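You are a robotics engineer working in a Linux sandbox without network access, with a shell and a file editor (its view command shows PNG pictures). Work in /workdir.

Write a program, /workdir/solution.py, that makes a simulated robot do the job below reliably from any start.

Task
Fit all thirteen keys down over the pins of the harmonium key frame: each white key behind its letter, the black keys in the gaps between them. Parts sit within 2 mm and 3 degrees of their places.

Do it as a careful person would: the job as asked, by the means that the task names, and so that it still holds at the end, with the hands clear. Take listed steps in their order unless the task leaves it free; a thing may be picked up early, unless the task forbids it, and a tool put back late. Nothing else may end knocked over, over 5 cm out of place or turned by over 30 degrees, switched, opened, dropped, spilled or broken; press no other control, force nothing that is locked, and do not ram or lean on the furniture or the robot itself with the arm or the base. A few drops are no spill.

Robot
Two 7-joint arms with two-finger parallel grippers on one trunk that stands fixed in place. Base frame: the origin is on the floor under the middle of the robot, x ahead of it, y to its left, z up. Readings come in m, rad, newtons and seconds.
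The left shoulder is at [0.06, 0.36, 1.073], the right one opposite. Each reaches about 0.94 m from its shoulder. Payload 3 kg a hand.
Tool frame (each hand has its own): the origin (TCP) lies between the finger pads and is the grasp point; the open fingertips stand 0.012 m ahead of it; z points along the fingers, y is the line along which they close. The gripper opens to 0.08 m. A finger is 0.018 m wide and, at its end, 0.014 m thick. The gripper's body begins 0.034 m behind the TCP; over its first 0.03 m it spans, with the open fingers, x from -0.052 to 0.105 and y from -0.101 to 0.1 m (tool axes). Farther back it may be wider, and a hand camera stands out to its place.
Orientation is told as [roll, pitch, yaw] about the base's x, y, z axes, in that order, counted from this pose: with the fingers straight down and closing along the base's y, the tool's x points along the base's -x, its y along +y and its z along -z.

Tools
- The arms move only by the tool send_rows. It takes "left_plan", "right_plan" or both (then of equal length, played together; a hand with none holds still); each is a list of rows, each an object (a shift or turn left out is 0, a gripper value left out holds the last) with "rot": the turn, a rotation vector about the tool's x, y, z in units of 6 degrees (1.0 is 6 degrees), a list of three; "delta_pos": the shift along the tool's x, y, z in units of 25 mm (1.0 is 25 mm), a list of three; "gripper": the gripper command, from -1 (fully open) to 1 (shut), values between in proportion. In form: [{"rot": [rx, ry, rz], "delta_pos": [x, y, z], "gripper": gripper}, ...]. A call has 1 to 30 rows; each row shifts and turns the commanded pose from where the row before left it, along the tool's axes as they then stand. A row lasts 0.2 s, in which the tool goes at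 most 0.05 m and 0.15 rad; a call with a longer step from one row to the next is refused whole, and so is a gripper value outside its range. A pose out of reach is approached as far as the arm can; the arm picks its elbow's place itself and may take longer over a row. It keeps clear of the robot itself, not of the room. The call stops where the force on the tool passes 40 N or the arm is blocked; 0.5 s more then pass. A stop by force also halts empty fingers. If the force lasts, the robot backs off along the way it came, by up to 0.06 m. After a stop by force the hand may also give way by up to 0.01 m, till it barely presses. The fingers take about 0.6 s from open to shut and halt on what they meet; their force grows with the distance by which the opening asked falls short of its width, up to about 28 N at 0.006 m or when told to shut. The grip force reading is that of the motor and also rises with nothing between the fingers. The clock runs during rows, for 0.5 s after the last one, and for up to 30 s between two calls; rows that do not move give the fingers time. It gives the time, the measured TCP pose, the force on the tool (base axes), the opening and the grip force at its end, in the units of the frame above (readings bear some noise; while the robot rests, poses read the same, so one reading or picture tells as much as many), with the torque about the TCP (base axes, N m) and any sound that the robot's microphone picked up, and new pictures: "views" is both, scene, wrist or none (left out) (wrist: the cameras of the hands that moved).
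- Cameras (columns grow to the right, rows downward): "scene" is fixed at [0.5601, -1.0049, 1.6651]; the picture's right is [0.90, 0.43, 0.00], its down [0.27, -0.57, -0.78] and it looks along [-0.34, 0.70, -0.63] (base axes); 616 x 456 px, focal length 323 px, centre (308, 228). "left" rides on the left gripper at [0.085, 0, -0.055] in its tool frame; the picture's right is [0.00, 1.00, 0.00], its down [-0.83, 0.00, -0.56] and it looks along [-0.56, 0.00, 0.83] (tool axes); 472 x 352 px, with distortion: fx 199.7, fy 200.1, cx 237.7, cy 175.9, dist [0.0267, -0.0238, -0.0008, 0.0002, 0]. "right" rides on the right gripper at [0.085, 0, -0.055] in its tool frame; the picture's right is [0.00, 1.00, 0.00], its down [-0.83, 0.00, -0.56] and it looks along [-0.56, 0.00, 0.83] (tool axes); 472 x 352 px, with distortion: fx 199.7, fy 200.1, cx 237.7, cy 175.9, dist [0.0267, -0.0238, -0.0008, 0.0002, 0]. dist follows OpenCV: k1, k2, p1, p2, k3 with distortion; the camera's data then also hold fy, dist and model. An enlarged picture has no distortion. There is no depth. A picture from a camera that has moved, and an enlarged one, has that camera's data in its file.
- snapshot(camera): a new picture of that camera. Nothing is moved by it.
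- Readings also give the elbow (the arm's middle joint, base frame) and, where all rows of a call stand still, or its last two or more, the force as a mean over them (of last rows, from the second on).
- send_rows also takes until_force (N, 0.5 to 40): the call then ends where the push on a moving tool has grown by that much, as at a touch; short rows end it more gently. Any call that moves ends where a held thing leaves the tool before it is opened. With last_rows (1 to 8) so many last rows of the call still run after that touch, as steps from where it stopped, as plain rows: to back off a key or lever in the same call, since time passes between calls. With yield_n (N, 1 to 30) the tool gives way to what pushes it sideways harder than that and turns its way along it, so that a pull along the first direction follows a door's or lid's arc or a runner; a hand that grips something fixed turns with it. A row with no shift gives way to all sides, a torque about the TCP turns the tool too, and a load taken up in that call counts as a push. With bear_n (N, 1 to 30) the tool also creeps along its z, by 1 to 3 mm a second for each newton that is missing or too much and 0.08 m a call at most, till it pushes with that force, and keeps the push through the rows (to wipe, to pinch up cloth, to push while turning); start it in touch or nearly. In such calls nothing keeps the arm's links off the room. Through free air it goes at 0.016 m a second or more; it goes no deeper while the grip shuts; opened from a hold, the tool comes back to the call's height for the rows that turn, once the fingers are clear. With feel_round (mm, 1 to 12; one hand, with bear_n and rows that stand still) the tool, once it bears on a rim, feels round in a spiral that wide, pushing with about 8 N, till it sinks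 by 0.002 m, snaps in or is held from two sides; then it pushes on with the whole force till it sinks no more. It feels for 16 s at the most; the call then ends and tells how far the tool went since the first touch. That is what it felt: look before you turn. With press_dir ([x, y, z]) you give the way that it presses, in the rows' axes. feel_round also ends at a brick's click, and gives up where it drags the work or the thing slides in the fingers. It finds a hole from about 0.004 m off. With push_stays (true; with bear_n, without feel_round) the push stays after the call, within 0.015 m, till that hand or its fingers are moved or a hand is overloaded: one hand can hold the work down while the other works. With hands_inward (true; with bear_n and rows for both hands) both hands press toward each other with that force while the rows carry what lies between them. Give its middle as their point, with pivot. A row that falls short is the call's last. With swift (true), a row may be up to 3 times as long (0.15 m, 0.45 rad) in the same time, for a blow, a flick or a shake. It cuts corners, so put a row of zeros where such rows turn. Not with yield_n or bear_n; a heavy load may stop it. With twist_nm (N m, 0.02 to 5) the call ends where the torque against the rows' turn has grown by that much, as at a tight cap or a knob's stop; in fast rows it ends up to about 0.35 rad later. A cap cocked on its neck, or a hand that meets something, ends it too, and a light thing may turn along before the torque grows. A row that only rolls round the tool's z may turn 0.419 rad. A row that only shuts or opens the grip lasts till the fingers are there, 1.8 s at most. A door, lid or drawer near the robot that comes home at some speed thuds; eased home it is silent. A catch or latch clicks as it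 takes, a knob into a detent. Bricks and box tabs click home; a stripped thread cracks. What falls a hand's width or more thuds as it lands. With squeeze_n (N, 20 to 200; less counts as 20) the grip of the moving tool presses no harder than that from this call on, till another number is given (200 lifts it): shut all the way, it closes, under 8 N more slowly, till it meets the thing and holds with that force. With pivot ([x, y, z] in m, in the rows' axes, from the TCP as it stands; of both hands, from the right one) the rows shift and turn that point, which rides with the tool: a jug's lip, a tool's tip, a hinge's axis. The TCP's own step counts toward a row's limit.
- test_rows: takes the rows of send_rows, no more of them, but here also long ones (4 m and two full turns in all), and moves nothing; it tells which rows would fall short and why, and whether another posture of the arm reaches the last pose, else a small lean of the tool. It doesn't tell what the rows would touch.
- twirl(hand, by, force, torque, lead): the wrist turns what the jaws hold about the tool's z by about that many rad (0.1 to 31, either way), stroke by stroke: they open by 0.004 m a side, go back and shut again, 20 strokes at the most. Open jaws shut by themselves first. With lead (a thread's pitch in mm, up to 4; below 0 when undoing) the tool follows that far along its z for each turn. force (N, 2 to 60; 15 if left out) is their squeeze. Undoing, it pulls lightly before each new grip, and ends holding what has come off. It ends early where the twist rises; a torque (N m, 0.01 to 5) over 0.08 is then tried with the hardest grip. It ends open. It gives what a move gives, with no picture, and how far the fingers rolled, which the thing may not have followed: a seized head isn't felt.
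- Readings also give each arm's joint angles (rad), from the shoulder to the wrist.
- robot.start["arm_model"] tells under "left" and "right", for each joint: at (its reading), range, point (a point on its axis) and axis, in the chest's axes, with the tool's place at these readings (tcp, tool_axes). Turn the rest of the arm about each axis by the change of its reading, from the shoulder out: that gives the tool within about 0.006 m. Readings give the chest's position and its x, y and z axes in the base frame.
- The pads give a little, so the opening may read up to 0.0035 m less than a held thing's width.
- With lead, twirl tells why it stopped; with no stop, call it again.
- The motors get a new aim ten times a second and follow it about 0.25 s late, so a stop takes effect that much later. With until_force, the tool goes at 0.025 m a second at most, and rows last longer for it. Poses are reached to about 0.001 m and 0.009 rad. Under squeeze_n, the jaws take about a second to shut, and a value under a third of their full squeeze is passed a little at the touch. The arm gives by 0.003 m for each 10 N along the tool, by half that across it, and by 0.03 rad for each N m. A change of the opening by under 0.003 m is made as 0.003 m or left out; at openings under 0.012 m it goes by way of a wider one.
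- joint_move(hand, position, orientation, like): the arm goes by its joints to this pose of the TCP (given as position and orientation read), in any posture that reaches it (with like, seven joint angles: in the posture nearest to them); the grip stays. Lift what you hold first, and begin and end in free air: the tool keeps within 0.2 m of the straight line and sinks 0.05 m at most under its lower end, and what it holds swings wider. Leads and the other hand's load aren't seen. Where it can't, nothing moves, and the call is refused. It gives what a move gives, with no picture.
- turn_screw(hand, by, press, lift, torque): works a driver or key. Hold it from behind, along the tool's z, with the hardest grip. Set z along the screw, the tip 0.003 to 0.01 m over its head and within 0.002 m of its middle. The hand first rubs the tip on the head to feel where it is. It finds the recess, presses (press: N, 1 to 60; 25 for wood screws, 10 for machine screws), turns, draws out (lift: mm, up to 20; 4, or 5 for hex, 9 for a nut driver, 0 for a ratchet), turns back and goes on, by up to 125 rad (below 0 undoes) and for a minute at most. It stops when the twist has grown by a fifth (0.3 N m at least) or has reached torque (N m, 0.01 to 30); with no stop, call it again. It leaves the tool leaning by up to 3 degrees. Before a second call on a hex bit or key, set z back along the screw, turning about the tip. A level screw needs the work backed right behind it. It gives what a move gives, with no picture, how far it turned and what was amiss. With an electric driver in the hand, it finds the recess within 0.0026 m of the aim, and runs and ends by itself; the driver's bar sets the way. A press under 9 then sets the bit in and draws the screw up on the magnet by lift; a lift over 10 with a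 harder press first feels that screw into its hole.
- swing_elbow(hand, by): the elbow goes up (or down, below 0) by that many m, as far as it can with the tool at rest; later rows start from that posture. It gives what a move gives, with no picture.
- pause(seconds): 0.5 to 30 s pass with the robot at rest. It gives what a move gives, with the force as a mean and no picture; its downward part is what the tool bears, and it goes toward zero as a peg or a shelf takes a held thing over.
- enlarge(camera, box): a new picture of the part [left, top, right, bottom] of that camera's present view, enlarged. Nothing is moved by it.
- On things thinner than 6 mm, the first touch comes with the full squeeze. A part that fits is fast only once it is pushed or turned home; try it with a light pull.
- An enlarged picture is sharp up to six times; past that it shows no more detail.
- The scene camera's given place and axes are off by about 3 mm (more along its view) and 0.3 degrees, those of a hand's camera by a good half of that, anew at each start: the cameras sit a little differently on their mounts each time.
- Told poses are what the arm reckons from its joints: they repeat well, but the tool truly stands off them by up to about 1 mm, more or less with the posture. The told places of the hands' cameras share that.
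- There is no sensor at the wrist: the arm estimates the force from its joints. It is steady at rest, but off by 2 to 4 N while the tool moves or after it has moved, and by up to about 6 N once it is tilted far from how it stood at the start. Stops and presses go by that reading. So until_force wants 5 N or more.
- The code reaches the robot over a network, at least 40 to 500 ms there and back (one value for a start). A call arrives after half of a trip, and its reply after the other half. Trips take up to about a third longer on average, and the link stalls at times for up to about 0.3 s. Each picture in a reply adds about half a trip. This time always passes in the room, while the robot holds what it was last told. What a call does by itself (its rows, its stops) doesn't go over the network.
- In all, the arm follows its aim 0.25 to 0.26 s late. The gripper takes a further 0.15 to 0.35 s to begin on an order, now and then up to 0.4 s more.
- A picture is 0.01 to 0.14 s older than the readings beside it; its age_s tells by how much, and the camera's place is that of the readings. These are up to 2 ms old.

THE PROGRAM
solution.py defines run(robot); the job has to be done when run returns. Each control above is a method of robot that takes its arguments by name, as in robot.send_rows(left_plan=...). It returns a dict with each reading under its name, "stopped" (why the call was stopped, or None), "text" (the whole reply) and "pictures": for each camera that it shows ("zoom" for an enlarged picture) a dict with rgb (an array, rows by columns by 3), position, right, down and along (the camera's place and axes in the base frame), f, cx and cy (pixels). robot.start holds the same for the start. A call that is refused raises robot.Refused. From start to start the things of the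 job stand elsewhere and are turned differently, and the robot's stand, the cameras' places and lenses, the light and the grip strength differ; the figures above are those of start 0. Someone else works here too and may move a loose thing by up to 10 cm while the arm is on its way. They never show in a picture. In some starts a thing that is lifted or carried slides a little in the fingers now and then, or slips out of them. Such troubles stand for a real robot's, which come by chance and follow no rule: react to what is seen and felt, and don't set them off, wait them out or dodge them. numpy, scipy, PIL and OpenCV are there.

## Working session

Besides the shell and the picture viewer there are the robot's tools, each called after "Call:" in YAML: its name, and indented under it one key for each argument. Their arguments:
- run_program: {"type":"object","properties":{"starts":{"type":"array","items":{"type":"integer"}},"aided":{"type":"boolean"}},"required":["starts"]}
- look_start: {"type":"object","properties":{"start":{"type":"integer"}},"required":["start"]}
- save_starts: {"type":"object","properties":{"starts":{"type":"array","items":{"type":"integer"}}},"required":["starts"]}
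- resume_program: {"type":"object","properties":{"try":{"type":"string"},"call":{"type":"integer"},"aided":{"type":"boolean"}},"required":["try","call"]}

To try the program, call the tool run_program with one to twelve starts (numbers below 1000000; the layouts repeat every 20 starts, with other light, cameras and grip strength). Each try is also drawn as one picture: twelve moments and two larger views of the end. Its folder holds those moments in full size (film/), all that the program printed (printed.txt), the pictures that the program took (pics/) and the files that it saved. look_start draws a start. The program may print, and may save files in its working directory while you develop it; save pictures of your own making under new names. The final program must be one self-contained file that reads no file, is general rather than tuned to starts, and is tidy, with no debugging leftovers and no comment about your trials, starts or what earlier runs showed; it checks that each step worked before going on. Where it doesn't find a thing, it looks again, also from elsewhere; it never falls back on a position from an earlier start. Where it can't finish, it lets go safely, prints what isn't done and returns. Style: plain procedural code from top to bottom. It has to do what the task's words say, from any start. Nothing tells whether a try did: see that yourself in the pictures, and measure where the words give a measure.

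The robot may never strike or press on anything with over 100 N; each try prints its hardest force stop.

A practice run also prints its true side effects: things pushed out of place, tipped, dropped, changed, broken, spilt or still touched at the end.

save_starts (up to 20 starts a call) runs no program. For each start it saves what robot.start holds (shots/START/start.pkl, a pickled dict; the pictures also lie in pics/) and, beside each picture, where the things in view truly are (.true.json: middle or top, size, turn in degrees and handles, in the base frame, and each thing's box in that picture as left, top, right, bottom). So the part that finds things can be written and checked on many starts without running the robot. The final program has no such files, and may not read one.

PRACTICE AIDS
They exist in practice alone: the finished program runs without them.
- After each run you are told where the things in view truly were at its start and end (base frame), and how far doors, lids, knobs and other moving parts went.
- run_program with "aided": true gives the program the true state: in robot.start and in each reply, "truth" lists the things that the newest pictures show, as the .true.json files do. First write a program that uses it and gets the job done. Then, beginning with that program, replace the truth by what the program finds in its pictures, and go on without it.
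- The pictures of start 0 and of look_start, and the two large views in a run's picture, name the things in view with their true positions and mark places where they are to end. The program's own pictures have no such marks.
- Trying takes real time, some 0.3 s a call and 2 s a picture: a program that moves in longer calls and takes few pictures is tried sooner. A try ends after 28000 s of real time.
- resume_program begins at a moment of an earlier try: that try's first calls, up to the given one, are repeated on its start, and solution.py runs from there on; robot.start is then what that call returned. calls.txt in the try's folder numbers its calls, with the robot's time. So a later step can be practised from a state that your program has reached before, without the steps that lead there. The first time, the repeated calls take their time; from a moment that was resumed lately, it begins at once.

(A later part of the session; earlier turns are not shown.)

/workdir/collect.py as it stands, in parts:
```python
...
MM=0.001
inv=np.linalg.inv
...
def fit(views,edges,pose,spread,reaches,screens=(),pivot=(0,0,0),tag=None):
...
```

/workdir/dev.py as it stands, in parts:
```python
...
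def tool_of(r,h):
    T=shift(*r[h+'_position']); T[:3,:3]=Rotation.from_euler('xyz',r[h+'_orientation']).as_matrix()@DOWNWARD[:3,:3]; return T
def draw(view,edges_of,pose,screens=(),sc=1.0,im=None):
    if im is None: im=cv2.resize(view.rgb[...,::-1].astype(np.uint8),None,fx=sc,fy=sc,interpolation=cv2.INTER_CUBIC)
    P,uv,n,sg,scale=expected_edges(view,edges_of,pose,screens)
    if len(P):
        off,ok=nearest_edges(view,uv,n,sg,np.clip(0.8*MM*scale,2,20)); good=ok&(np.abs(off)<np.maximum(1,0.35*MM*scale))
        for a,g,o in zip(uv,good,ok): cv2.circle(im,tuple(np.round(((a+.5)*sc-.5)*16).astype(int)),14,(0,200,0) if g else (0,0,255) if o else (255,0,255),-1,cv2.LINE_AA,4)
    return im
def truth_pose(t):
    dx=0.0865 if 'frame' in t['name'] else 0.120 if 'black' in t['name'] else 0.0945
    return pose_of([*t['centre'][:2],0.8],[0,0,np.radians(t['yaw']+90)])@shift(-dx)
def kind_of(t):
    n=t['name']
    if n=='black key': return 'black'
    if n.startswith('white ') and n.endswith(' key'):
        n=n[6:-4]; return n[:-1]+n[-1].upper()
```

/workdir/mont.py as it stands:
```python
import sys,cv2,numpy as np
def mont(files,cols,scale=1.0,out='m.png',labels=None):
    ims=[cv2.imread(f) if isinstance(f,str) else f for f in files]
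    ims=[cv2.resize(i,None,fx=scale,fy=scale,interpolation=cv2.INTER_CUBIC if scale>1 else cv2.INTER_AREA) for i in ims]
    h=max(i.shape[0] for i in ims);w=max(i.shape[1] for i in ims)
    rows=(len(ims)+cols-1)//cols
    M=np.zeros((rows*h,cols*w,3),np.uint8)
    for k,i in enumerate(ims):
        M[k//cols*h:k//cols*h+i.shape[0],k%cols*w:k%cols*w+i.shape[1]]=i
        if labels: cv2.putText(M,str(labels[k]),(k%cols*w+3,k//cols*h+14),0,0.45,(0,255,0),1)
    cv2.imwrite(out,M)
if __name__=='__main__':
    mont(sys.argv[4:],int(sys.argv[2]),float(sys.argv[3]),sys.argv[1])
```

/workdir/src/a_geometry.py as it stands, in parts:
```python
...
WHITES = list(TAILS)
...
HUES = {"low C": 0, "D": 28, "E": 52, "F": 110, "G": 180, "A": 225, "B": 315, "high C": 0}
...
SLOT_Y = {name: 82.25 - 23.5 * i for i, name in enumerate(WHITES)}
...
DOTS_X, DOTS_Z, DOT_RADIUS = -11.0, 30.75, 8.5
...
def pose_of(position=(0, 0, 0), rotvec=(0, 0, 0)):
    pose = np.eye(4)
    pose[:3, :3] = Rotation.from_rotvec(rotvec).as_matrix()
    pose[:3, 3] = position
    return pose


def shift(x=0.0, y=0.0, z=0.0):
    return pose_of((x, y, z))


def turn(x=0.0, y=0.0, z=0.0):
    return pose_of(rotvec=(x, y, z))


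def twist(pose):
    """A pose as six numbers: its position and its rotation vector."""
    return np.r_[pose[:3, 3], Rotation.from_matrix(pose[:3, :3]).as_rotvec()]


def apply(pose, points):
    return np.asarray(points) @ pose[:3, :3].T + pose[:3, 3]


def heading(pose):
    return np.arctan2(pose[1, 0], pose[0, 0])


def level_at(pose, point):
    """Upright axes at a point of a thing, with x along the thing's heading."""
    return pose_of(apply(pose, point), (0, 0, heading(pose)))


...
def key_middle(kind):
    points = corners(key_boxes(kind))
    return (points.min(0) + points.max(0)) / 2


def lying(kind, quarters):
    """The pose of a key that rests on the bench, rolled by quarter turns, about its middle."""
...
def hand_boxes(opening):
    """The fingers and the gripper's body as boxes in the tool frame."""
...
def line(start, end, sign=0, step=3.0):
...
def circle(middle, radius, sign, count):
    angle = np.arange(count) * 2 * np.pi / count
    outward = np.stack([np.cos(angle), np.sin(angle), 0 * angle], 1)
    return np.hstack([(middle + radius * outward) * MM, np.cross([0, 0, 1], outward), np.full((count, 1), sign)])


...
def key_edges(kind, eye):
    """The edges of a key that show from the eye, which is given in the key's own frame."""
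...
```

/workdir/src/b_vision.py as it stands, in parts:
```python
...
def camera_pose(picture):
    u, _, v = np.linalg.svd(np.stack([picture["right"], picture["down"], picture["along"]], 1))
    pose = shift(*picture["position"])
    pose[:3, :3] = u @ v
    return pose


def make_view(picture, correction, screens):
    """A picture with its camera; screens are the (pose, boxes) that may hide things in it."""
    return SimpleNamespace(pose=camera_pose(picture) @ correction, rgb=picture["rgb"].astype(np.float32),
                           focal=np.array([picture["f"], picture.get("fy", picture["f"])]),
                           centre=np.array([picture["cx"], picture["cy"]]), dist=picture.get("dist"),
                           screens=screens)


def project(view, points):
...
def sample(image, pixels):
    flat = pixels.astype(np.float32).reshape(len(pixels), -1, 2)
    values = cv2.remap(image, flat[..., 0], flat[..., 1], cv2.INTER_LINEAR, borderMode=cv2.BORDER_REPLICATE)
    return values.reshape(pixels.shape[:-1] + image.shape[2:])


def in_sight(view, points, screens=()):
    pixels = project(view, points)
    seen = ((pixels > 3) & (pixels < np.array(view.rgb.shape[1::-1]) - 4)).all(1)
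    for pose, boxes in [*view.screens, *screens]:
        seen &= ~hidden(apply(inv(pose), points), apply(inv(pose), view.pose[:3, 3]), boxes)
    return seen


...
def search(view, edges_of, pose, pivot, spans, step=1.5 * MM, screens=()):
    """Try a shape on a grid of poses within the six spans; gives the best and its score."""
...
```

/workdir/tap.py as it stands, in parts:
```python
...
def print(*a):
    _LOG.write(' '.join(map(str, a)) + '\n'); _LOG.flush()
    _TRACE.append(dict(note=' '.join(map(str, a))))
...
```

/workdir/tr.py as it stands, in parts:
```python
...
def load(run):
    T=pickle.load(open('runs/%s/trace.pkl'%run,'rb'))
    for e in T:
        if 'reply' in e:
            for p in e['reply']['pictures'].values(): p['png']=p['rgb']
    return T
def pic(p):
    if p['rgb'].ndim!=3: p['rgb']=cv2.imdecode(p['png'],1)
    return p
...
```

```bash
cd /workdir && cat > t2.py <<'EOF'
from dev import *
def pad_edges(w,a,z0,zt,b):
    E=[]
    for s in (-1,1):
        E+=[line((9,s*(w+a),z0),(9,s*(w+a),zt-1),s*SG,0.8),line((9,s*w,z0),(9,s*(w+a),z0),s*SG,0.6),line((9,s*(w+1),zt),(9,s*(w+12),zt),0,1.5),line((8,s*(w+b),z0),(-8,s*(w+b+.6),z0),0,1.5)]
    return np.vstack(E)
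SG=1
nominal=np.eye(4); nominal[:3,:3]=[[0,-.8271,-.5621],[1,0,0],[0,-.5621,.8271]]; nominal[:3,3]=[.085,0,-.055]
D=[]
for s in range(100,110):
    T=load('009_start%d'%s)
    for i in [i for i,e in enumerate(T) if e.get('note','').startswith('pads')]:
        h=T[i]['note'].split()[1]; r=T[i-2]['reply']
        told=camera_pose(r['pictures'][h])
        D.append((s,h,r[h+'_width'],told@inv(nominal),[make_view(pic(T[i+j]['reply']['pictures']['zoom']),np.eye(4),[]) for j in (1,2,3)]))
def go(par,show=False):
  ims=[];R=[];Q=[]
  for s,h,w,tool,vs in D:
        E=lambda eye:pad_edges(w/2/MM,*par)
        P,q=search(vs[2],E,tool,tool,[.005,.005,.005,0,0,0],0.0007)
        P,q2=fit(vs[:2],E,P,P,[.005]*3+[.0001]*3,reaches=(1.5,1,.7,.5))
        P3,q3=fit(vs[2:],E,P,P,[.005]*3+[.0001]*3,reaches=(1,.7,.5))
        d=twist(inv(tool)@P)*1000; R.append(d[:3]); Q.append(q2)
        if show: print(s,h,d[:3],round(q,2),round(q2,2),twist(inv(tool)@P3)[:3]*1000)
        if s in(101,104): ims+=[draw(v,E,P) for v in vs[:2]]
  print(par,np.mean(R,0),np.median(R,0),np.std(R,0),np.mean(Q)); mont(ims[:4],4,1,'v/a.png')
for SG in (1,-1): go((8,-6.8,7.6,6.7))
SG=1; go((8,-6.8,7.6,6.7),True)
EOF
python3 t2.py
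```

```text
(8, -6.8, 7.6, 6.7) [-2.79  1.    4.4 ] [-3.3   3.36  4.69] [2.61 3.84 1.56] 0.36376186906546726
(8, -6.8, 7.6, 6.7) [ 2.99  0.1  -0.71] [ 2.87 -0.41 -0.34] [1.75 1.85 1.77] 0.8693482398411183
100 left [-5.4   4.94  5.66] 0.44 0.38 [-5.54  4.78  5.78]
100 right [-5.22 -3.18  3.51] 0.39 0.35 [-4.7  -3.33  3.45]
101 left [-5.44 -3.24  4.86] 0.41 0.36 [-5.33 -3.47  4.52]
101 right [-2.98 -2.02  3.32] 0.4 0.34 [-3.18 -2.    3.45]
102 left [-3.99  4.18  5.71] 0.43 0.36 [-4.14  4.02  5.86]
102 right [-2.06  4.98  5.68] 0.4 0.36 [-3.12  4.21  6.6 ]
103 left [-3.38  4.86  3.28] 0.39 0.4 [-1.43  5.86  1.7 ]
103 right [-3.47 -3.03  5.87] 0.38 0.49 [-2.96 -3.47  5.62]
104 left [-4.75 -4.61  5.98] 0.46 0.43 [-4.86 -4.54  6.17]
104 right [-4.21  4.09  5.07] 0.41 0.37 [-4.48  3.9   5.21]
105 left [-4.62 -3.    5.54] 0.42 0.35 [-4.81 -2.99  5.71]
105 right [-2.83  3.13  5.45] 0.46 0.4 [-2.35  3.05  5.43]
106 left [-3.22  3.59  4.51] 0.46 0.35 [-3.64  3.48  4.66]
106 right [-3.14  3.59  3.97] 0.43 0.4 [-0.17  5.04  2.43]
107 left [-3.01  5.01  4.51] 0.39 0.3 [-3.16  4.86  4.62]
107 right [ 3.04  5.42 -0.74] 0.41 0.26 [ 6.03  8.07 -3.38]
108 left [ 4.25 -3.38  5.47] 0.47 0.25 [ 3.45 -3.02  6.01]
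108 right [-2.37  4.01  3.78] 0.45 0.33 [-1.4   5.02  2.71]
109 left [ 1.39 -0.22  2.31] 0.39 0.4 [ 1.4  -0.17  2.45]
109 right [-4.47 -5.13  4.33] 0.42 0.39 [-4.02 -5.35  4.17]
(8, -6.8, 7.6, 6.7) [-2.79  1.    4.4 ] [-3.3   3.36  4.69] [2.61 3.84 1.56] 0.36376186906546726
```

View /workdir/v/a.png

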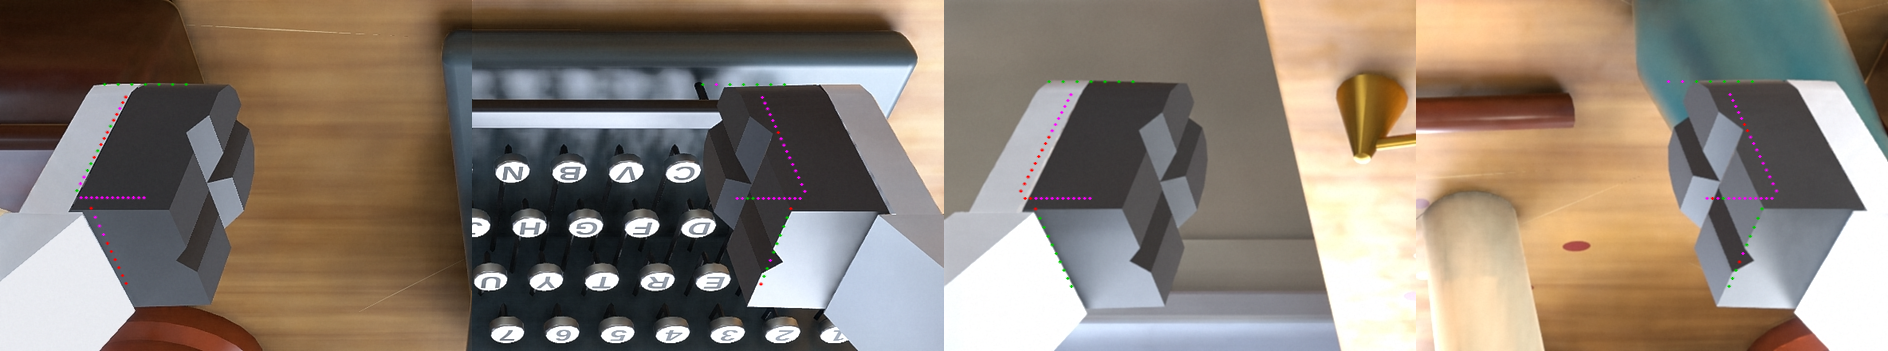

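```bash
cd /workdir && python3 - <<'EOF'
s=open('t2.py').read()
s=s[:s.index("for SG in (1,-1)")]
s=s.replace("def pad_edges(w,a,z0,zt,b):","def pad_edges(w,a,z0,zt,b,xf):").replace("(9,s*","(xf,s*").replace("(8,s*(w+b),z0),(-8,","(xf-1,s*(w+b),z0),(xf-17,")
s=s.replace("if show: print(s,h,d[:3],round(q,2),round(q2,2),twist(inv(tool)@P3)[:3]*1000)","""if show:
            L=open('runs/009_start%d/log.txt'%s).read().split('approach ')[1:]
            tb=[[float(a) for a in l.split('table [')[1].split(']')[0].split()][:3] for l in L if l.split()[1]==h and 'table' in l and '#' not in l.split()[0] and 'NOT' not in l]
            ih=[[float(a) for a in l.split('it 0 dH [')[1].split(']')[0].split()][:3] for l in L if l.split()[1]==h and 'it 0' in l and '#' not in l.split()[0]]
            print(s,h,d[:3],round(q2,2),twist(inv(tool)@P3)[:3]*1000,'table',np.median(tb,0)*[-1,1,-1] if tb else '','hand',np.median(ih,0)*[-1,1,-1] if ih else '')""")
s+="SG=-1; go((8,-6.8,7.6,6.7,9),True)\n"
open('t2.py','w').write(s)
EOF
python3 t2.py
```

```text
100 left [ 1.33 -0.77 -0.16] 0.99 [ 1.97 -1.21 -0.54] table [ 0.98 -1.57  0.34] hand [-0.26 -1.42 -0.85]
100 right [ 4.22  3.13 -3.44] 0.65 [ 2.56  2.05 -2.19] table [-1.23  0.81 -1.16] hand [-0.73  1.48 -1.15]
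101 left [ 0.31  0.67 -0.16] 0.98 [ 0.32  0.8  -0.08] table [-1.48  1.28  0.13] hand [-0.24  0.59  0.01]
101 right [ 3.3   2.94 -1.87] 0.7 [ 2.88  2.7  -1.54] table [ 0.72  1.85 -1.67] hand [-0.1   2.41 -0.98]
102 left [ 1.45 -0.48  0.98] 0.9 [ 1.29 -0.47  1.12] table  hand 
102 right [3.22 0.52 1.06] 0.97 [3.62 0.76 0.79] table [1.91 0.94 1.21] hand [-0.15  0.93  1.4 ]
103 left [ 4.66 -1.99 -3.39] 0.67 [ 4.61 -1.94 -3.28] table [ 2.02 -0.61 -2.33] hand [ 0.17 -1.26 -2.59]
103 right [ 4.85  2.67 -1.09] 0.66 [ 4.02  2.1  -0.41] table [0.6  1.17 1.4 ] hand [-1.03  1.23  1.18]
104 left [1.95 1.   0.17] 1.0 [ 3.37  1.92 -0.73] table [0.77 0.41 0.24] hand [-0.32 -0.03  0.58]
104 right [ 2.46 -1.45 -0.64] 1.0 [ 3.05 -1.95 -0.97] table [ 1.92 -1.29 -0.04] hand [-0.8  -1.67  0.43]
105 left [0.84 1.36 0.92] 1.0 [1.08 1.52 0.8 ] table [-0.46  1.18  0.84] hand [-0.56  1.34  1.25]
105 right [ 3.16 -1.08  0.68] 0.97 [ 3.66 -1.51  0.44] table [ 2.17 -1.06  1.43] hand [-1.02 -1.25  1.83]
106 left [ 1.91 -0.79 -0.05] 0.98 [ 1.8  -0.79  0.14] table [ 1.12 -1.67 -0.65] hand [ 0.3  -1.13 -1.35]
106 right [ 3.13 -0.81 -0.51] 0.99 [ 4.55 -1.9  -1.41] table [ 1.44 -0.74  0.41] hand [-0.17 -0.38  0.2 ]
107 left [ 7.6  -2.37 -4.25] 0.7 [ 7.6  -2.37 -4.25] table [ 3.59  0.12 -1.48] hand [-0.55  0.22 -2.12]
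107 right [ 4.28 -3.83 -1.67] 0.68 [ 3.51 -3.43 -0.96] table [ 1.28 -3.58  0.15] hand [-0.42 -2.58  0.03]
108 left [1.74 1.25 1.06] 0.96 [2.52 1.74 0.68] table  hand 
108 right [ 2.6  -0.37 -0.71] 0.98 [ 3.57  0.27 -1.28] table  hand 
109 left [ 1.29 -0.44  2.38] 0.93 [ 1.36 -0.51  2.2 ] table [0.51 0.74 2.77] hand [ 0.2  -0.12  2.25]
109 right [ 5.51  2.77 -3.59] 0.68 [ 4.23  1.94 -2.62] table [ 0.4   0.37 -1.17] hand [-0.5   0.54 -1.12]
(8, -6.8, 7.6, 6.7, 9) [ 2.99  0.1  -0.71] [ 2.87 -0.41 -0.34] [1.75 1.85 1.77] 0.8693482398411183
```

View /workdir/v/a.png

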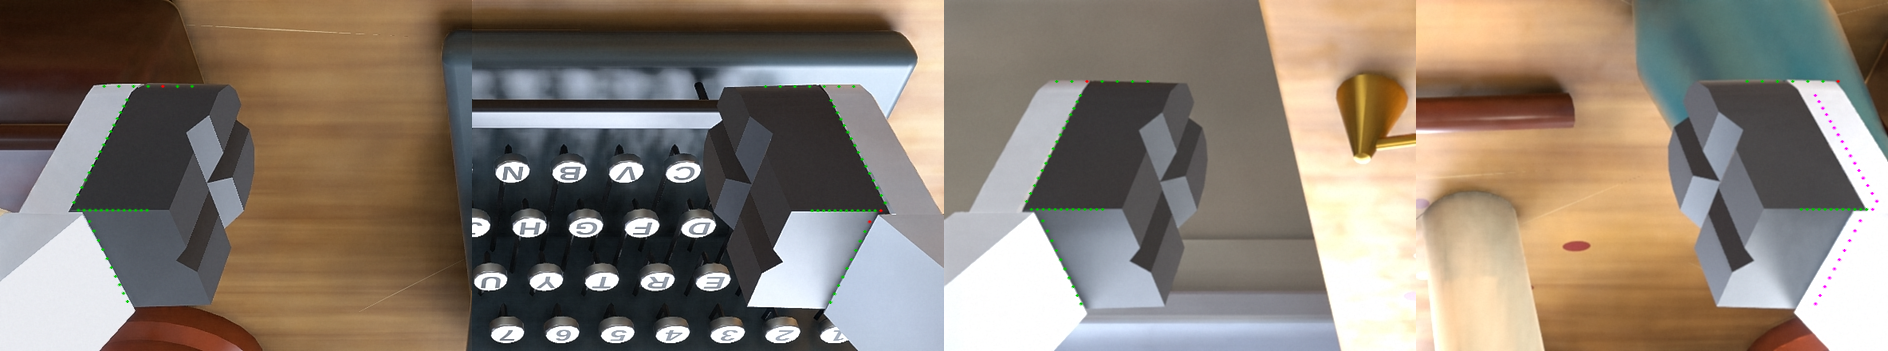

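```bash
cd /workdir && python3 - <<'EOF'
s=open('src/a_geometry.py').read()
s=s.rstrip('\n')+'''


def pad_edges(eye):
    """The finger pads as the hand's camera sees them when they are fully open."""
    return np.vstack([edge for side in (-1, 1) for edge in (
        line((10.2, side * 48, -7.1), (10.2, side * 48, 6.3), -side, 0.8),
        line((10.2, side * 40, -7.1), (10.2, side * 48, -7.1), -side, 0.6),
        line((10.2, side * 41, 7.3), (10.2, side * 52, 7.3), 0, 1.5),
        line((9.2, side * 46.7, -7.1), (-6.8, side * 47.3, -7.1), 0, 1.5))])


'''
open('src/a_geometry.py','w').write(s)
EOF
cat > src/c_detect.py <<'EOF'
# ---------------------------------------------------------------- spotting things in one picture

def overhead(view, height, cell=2 * MM, half=0.26):
    """The view redrawn on a level plane: picture, what of it is seen, and each cell's place."""
    middle = view.pose[:2, 3] + 0.28 * view.pose[:2, 2]
    ticks = np.arange(-half, half, cell)
    places = np.stack(np.meshgrid(middle[0] + ticks, middle[1] + ticks, [height], indexing="ij"), -1)[:, :, 0]
    seen = in_sight(view, places[::2, ::2].reshape(-1, 3)).reshape(len(ticks[::2]), -1).astype(np.uint8)
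    return sample(view.rgb, project(view, places)), cv2.resize(seen, places.shape[:2]), places


def chroma(rgb):
    """Colours as complex numbers: the angle is the hue, the size the saturation."""
    red, green, blue = np.moveaxis(rgb, -1, 0)
    return (red - (green + blue) / 2 + 0.866j * (green - blue)) / (rgb.max(-1) + 10)


def spot_frame(view):
    """Where the row of coloured dots on dark wood puts the frame, or None."""
    eye = view.pose[:3, 3]
    image, _, places = overhead(view, eye[2] - 0.28, 1.5 * MM)
    value = cv2.GaussianBlur(image.max(2), (0, 0), 0.8)
    spots = []
    for level in range(60, 250, 25):
        _, _, stats, middles = cv2.connectedComponentsWithStats((value > level).astype(np.uint8))
        wide, high, area = stats[:, 2:].T
        for spot in middles[(area > 25) & (area < 400) & (area > 0.4 * np.maximum(wide, high) ** 2)]:
            if all(norm(spot - other) > 3 for other in spots):
                spots.append(spot)
    pairs = np.array([pair for pair in itertools.permutations(spots, 2) if 65 < norm(pair[0] - pair[1]) < 190])
    if not len(pairs):
        return None
    first, pitch = pairs[:, :1], (pairs[:, 1:] - pairs[:, :1]) / 7
    middles = first + np.arange(8)[:, None] * pitch
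    rims = 0.28 * np.array([pitch, -pitch, pitch[..., ::-1] * [1, -1], pitch[..., ::-1] * [-1, 1]])
    dots = np.mean([sample(image, middles + rim) for rim in rims], 0)
    gaps = sample(image, middles[:, :7] + pitch / 2)
    seen, wanted = chroma(dots), np.exp(1j * np.radians([HUES[name] for name in WHITES]))
    seen, wanted = seen - seen.mean(1, keepdims=True), wanted - wanted.mean()
    score = (seen @ wanted.conj()).real / (norm(seen, axis=1) * norm(wanted) + 0.2)
    score *= np.median(gaps.max(2), 1) < 0.85 * np.median(dots.max(2), 1)
    if score.max() < 0.7:
        return None
    low, high = places[0, 0] + np.c_[pairs[score.argmax(), :, ::-1] * 1.5 * MM, [0, 0]]
    low, high = eye + (np.array([low, high]) - eye) * 2 * SLOT_Y["low C"] * MM / norm(low - high)
    yaw = np.arctan2(high[0] - low[0], low[1] - high[1])
    return pose_of((low + high) / 2, (0, 0, yaw)) @ shift(-DOTS_X * MM, 0, -DOTS_Z * MM)


def spot_bars(view, bench):
    """Pale and dark bars of a key's size, the clearest first: (dark, pose on the bench)."""
    image, seen, places = overhead(view, bench + 0.018)
    size = len(image)
    found = []
    for dark, channel, flank, stretch in ((False, 2, 9, 15), (True, 0, 11, 11)):
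        tone = np.log(image[..., channel] + 20) * (-1 if dark else 1)
        for degrees in range(0, 180, 5):
            warp = cv2.getRotationMatrix2D((size / 2, size / 2), -degrees, 1)
            strips = cv2.blur(cv2.warpAffine(tone, warp, (size, size)), (3, stretch))
            valid = cv2.erode(cv2.warpAffine(seen, warp, (size, size)), np.ones((3 * stretch, 2 * flank + 1)),
                              borderValue=0)
            ridge = strips - np.maximum(np.roll(strips, flank, 1), np.roll(strips, -flank, 1))
            score = np.minimum.reduce([np.roll(ridge, k * stretch, 0) for k in (-1, 0, 1)]) * valid
            for row, column in np.argwhere((score > 0.12) & (score == cv2.dilate(score, np.ones((31, 9))))):
                x, y = cv2.invertAffineTransform(warp) @ (column, row, 1)
                place = places[0, 0] + (y * 2 * MM, x * 2 * MM, -0.018)
                found.append((score[row, column], dark, pose_of(place, (0, 0, np.radians(degrees)))))
    bars = []
    for _, dark, pose in sorted(found, key=lambda item: -item[0]):
        if not any(dark == other and (np.abs(apply(inv(at), pose[:3, 3])[:2]) < (0.11, 0.016)).all() for other, at in bars):
            bars.append((dark, pose))
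    return bars


def hue_error(view, kind, pose):
    """How far the dot on a white key is from its letter's colour, from 0 to 1."""
    dot = np.median(sample(view.rgb, project(view, apply(pose, circle((22, 0, 20), 7.3, 0, 16)[:, :3]))), 0)
    ivory = np.median(sample(view.rgb, project(view, apply(pose, circle((39, 0, 20), 5, 0, 16)[:, :3]))), 0)
    colour = chroma(dot * ivory.max() / (ivory + 1))
    if abs(colour) < 0.04:
        return 1.0
    return abs(np.angle(colour * np.exp(-1j * np.radians(HUES[kind])))) / np.pi


def fit_resting(views, kind, pose, screens=(), reaches=(2.5, 1.5, 1.0, 0.8)):
    """Fit a key that rests on the bench."""
    return fit(views, lambda eye: key_edges(kind, eye), pose, level_at(pose, key_middle(kind)),
               (0.01, 0.01, 0.001, 0.003, 0.003, 0.05), screens, reaches)


def name_bar(view, dark, bar, toppled):
    """The key that best explains a bar, as (quality, kind, pose); toppled is what may lie on its side."""
    guesses = []
    for flip in (0, np.pi):
        place = bar @ turn(z=flip)
        if not dark:
            head, _ = search(view, head_edges, place @ shift(-0.1), place, (0.075, 0.006, 0, 0, 0, 0.06), 2 * MM)
            head, quality = fit([view], head_edges, head, head, (0.01, 0.01, 0.001, 0.003, 0.003, 0.1))
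            for kind in WHITES if quality > 0.5 else ():
                pose, quality = fit_resting([view], kind, head)
                guesses.append((quality - 0.5 * max(0.0, hue_error(view, kind, pose) - 0.15), kind, pose))
        for kind in ["black"] if dark else [kind for kind in toppled if kind != "black"]:
            for quarters in [0] * dark + [1, 2, 3] * (kind in toppled):
                pose, _ = search(view, lambda eye: key_edges(kind, eye), place @ shift(0.025 * dark) @ lying(kind, quarters),
                                 place, (0.02 if dark else 0.06, 0.008, 0, 0, 0, 0.06), 2 * MM)
                pose, quality = fit_resting([view], kind, pose)
                guesses.append((quality, kind, pose))
    return max(guesses, key=lambda guess: guess[0], default=(0.0, None, bar))


EOF
cat > t4.py <<'EOF'
from dev import *
import sys,time
def views(s):
    T=load('009_start%d'%s)
    for i in [i for i,e in enumerate(T) if e.get('note','').startswith('survey')]:
        h=T[i]['note'].split()[1]; r=T[i+1]['reply']; scr=[(tool_of(r,h),hand_boxes(r[h+'_width']))]
        yield T[i]['note'],make_view(pic(r['pictures'][h]),np.eye(4),scr),make_view(pic(T[i+2]['reply']['pictures']['zoom']),np.eye(4),scr),r['truth']
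if __name__=='__main__':
  ims=[]
  for s in map(int,sys.argv[1:]):
    for note,v,z,tr in views(s):
        t0=time.time(); F=spot_frame(v); t1=time.time(); B=spot_bars(v,0.8); t2=time.time()
        out=''
        ft=[t for t in tr if 'key frame' in t['name']]
        if F is not None:
            F2,q=fit([v],dot_edges,F,F@shift(-.011,0,.03),(.005,.005,.01,.002,.002,.05))
            out='frame %s %s q%.2f'%(twist(inv(truth_pose(ft[0]))@F)[[0,1,2,5]]*1000,twist(inv(truth_pose(ft[0]))@F2)[[0,1,2,5]]*1000,q) if ft else 'FALSE frame %.2f'%q
        im=cv2.resize(v.rgb[...,::-1].astype(np.uint8),None,fx=1,fy=1)
        for dark,P in B:
            uv=project(v,apply(P,[[-.04,0,.018],[.04,0,.018]])).astype(int); cv2.line(im,tuple(uv[0]),tuple(uv[1]),(0,255,0) if dark else (255,0,0),1)
        ims.append(im); print(s,note,out,len(B),'%.2f %.2f'%(t1-t0,t2-t1))
  mont(ims[:16],4,1,'v/a.png')
EOF
python3 t4.py 101 108
```

```text
101 survey left 0.48  13 0.10 0.12
101 survey left 0.32  28 0.08 0.13
101 survey left 0.16 frame [ 1.11 -0.82 -0.88  5.58] [ 1.57 -0.39 -0.14  5.92] q1.00 25 0.08 0.13
101 survey left 0.0 frame [ 1.19 -0.56  0.83  8.31] [ 1.6  -0.42  0.64  4.97] q1.00 32 0.08 0.16
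101 survey right 0.48  21 0.09 0.12
101 survey right 0.32  24 0.08 0.12
101 survey right 0.16  27 0.08 0.13
101 survey right 0.0 frame [0.03 0.89 0.99 7.45] [0.54 0.99 2.54 6.09] q0.98 28 0.09 0.15
108 survey left 0.48  12 0.08 0.12
108 survey left 0.32  22 0.08 0.13
108 survey left 0.16  30 0.08 0.13
108 survey left 0.0 frame [-1.07 -2.24 -0.91  6.42] [ 0.15 -1.93 -0.59  5.4 ] q0.99 35 0.08 0.14
108 survey right 0.48  22 0.08 0.12
108 survey right 0.32  36 0.08 0.13
108 survey right 0.16  28 0.08 0.13
108 survey right 0.0 frame [ 0.92 -0.54  0.57 12.86] [ 2.38 -0.25  0.94 10.34] q0.99 35 0.08 0.13
```

View /workdir/v/a.png

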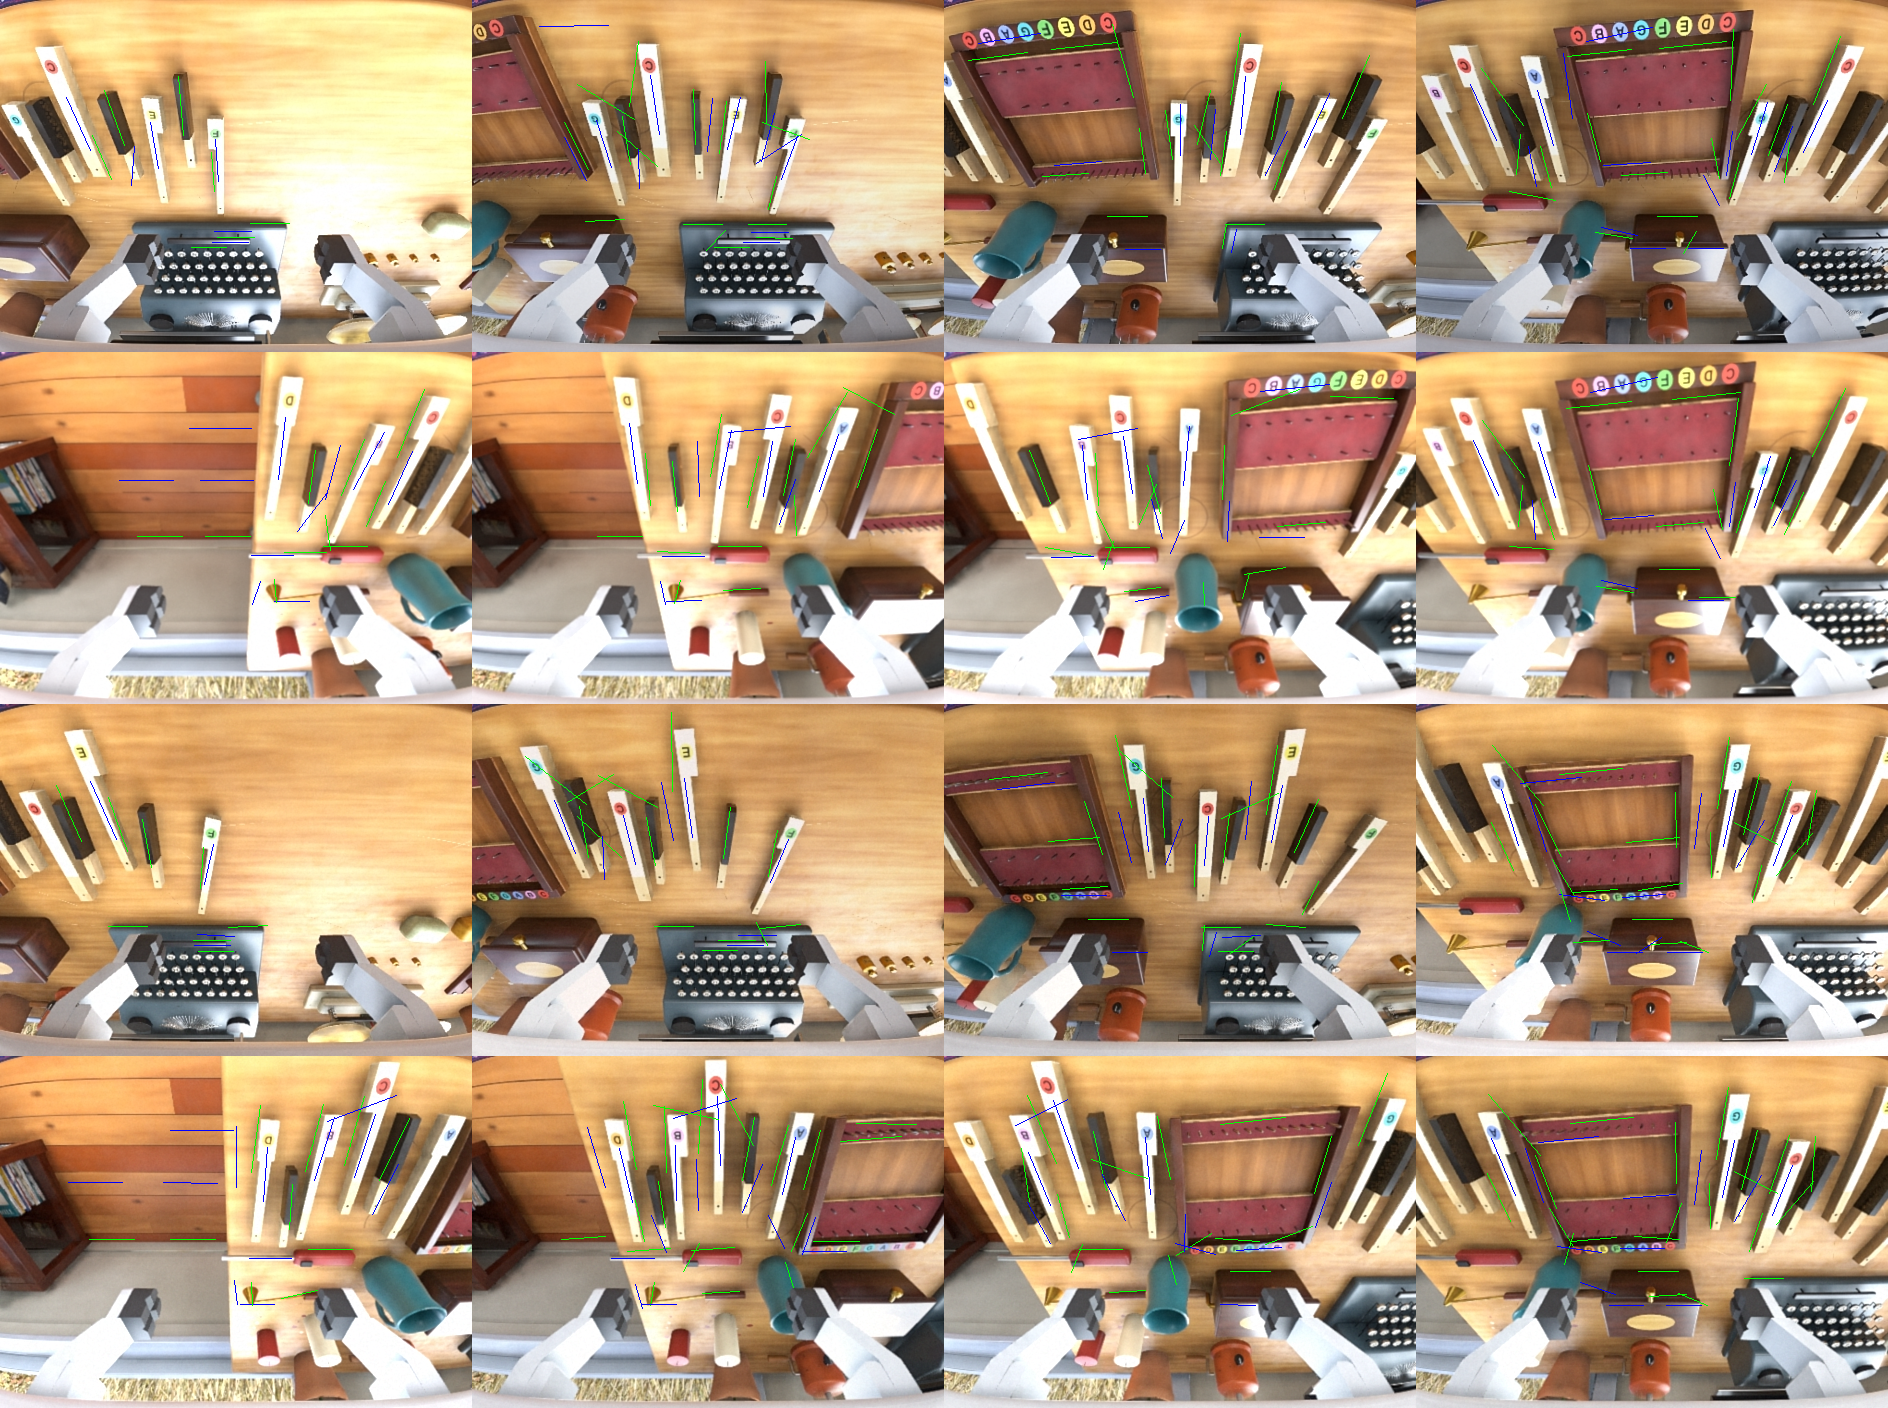

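```bash
cd /workdir && sed -i 's/            bars.append((dark, pose))/            bars.append((dark, pose)); SC.append(_)/' src/c_detect.py && cat > t5.py <<'EOF'
import dev; dev.SC=[]
from t4 import *
import pickle
R=[]
for s in map(int,sys.argv[2:]):
    for note,v,z,tr in views(s):
        dev.SC.clear(); B=spot_bars(v,0.8)
        keys=[(kind_of(t),truth_pose(t)) for t in tr if kind_of(t)]
        hit=set()
        for (dark,P),sc in zip(B,dev.SC):
            if abs(P[1,3]-v.pose[1,3])>0.15: continue
            m=[(k,K) for k,K in keys if (k=='black')==dark and abs(apply(inv(K),P[:3,3])[1])<0.012 and 20<apply(inv(K),P[:3,3])[0]*1000<170 and abs(np.sin(heading(K)-heading(P)))<0.15]
            t0=time.time(); q,k,K=name_bar(v,dark,P,[]); t=time.time()-t0
            e=np.inf
            for kk,KK in keys:
                if kk==k and abs(heading(inv(KK)@K))<0.05: e=min(e,norm(twist(inv(KK)@K)[:2]))
            R.append((s,note,dark,sc,bool(m),q,k,m[0][0] if m else None,e,t))
            if m: hit.add(id(m[0][1]))
        for k,K in keys:
            c=apply(K,key_middle(k))
            if abs(c[1]-v.pose[1,3])<0.11 and id(K) not in hit: print('missed bar',s,note,k,c)
pickle.dump(R,open('v/r%s.pkl'%sys.argv[1],'wb'))
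EOF
(python3 t5.py 0 100 101 102 103 104 & python3 t5.py 1 105 106 107 108 109; wait); cat > t6.py <<'EOF'
import pickle,numpy as np
R=pickle.load(open('v/r0.pkl','rb'))+pickle.load(open('v/r1.pkl','rb'))
np.set_printoptions(precision=2,suppress=True)
for dark in (False,True):
    T=[r for r in R if r[2]==dark and r[4]]; F=[r for r in R if r[2]==dark and not r[4] and r[8]>0.01]
    pc=lambda L,i:np.percentile([r[i] for r in L],[0,2,10,50,90,98,100])
    print('dark',dark,len(T),len(F),'time',np.mean([r[9] for r in T]),np.mean([r[9] for r in F]))
    print(' bar score true',pc(T,3),'false',pc(F,3)); print(' q true',pc(T,5),'false',pc(F,5))
    W=[r for r in T if r[8]>0.008]; print(' wrong',len(W))
    for r in W[:12]: print('   ',r[0],r[1],'%.2f q%.2f'%(r[3],r[5]),r[6],r[7],'%.3f'%r[8])
EOF
python3 t6.py
```

```text
missed bar 100 survey left 0.16 black [0.71 0.15 0.82]
missed bar 100 survey right 0.48 black [ 0.59 -0.39  0.82]
missed bar 100 survey right 0.16 black [ 0.65 -0.25  0.82]
missed bar 101 survey left 0.32 black [0.62 0.4  0.82]
missed bar 101 survey left 0.16 black [0.65 0.2  0.82]
missed bar 101 survey right 0.16 black [ 0.65 -0.2   0.82]
missed bar 102 survey left 0.32 black [0.82 0.24 0.82]
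missed bar 102 survey left 0.16 black [0.77 0.14 0.82]
missed bar 102 survey left 0.0 black [0.75 0.05 0.82]
missed bar 102 survey right 0.48 black [ 0.76 -0.49  0.82]
missed bar 102 survey right 0.0 black [0.75 0.05 0.82]
missed bar 103 survey left 0.32 black [0.75 0.34 0.82]
missed bar 103 survey left 0.16 black [0.7  0.25 0.82]
missed bar 103 survey right 0.16 black [ 0.68 -0.14  0.82]
missed bar 104 survey left 0.16 black [0.78 0.2  0.82]
missed bar 104 survey right 0.16 black [ 0.67 -0.2   0.82]
missed bar 105 survey right 0.32 black [ 0.74 -0.29  0.82]
missed bar 106 survey left 0.32 black [0.63 0.23 0.82]
missed bar 106 survey left 0.16 black [0.67 0.15 0.82]
missed bar 106 survey right 0.32 black [ 0.67 -0.42  0.82]
missed bar 106 survey right 0.16 black [ 0.65 -0.24  0.82]
missed bar 107 survey right 0.16 black [ 0.65 -0.2   0.82]
missed bar 109 survey left 0.16 black [0.65 0.2  0.82]
dark False 156 432 time 0.18301203617682824 0.09534628302962692
 bar score true [0.21 0.35 0.63 0.91 1.17 1.33 1.41] false [0.12 0.12 0.13 0.22 0.68 0.94 1.22]
 q true [0.   0.39 0.84 0.93 1.   1.   1.  ] false [-0.07  0.    0.    0.    0.44  0.57  0.68]
 wrong 4
    101 survey right 0.32 0.87 q0.41 high C D inf
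    101 survey right 0.16 0.68 q0.00 None B inf
    105 survey right 0.48 0.85 q0.39 E B 0.657
    108 survey right 0.48 0.73 q0.39 E B inf
dark True 74 790 time 0.06412832479219178 0.06315059692044801
 bar score true [0.28 0.32 0.4  0.57 0.85 0.96 1.02] false [0.12 0.13 0.15 0.26 0.55 0.8  0.99]
 q true [0.46 0.5  0.63 0.98 1.   1.   1.  ] false [0.14 0.26 0.34 0.47 0.61 0.74 0.93]
 wrong 10
    100 survey right 0.0 0.39 q0.46 black black inf
    102 survey left 0.16 0.38 q0.63 black black inf
    102 survey left 0.0 0.33 q0.50 black black 0.061
    102 survey right 0.32 0.42 q0.63 black black 0.010
    102 survey right 0.0 0.39 q0.51 black black 0.062
    105 survey left 0.32 0.36 q0.71 black black 0.018
    105 survey right 0.48 0.47 q0.61 black black 0.013
    106 survey left 0.16 0.43 q0.49 black black 0.119
    107 survey left 0.16 0.28 q0.74 black black 0.014
    108 survey right 0.32 0.40 q0.62 black black 0.398
```

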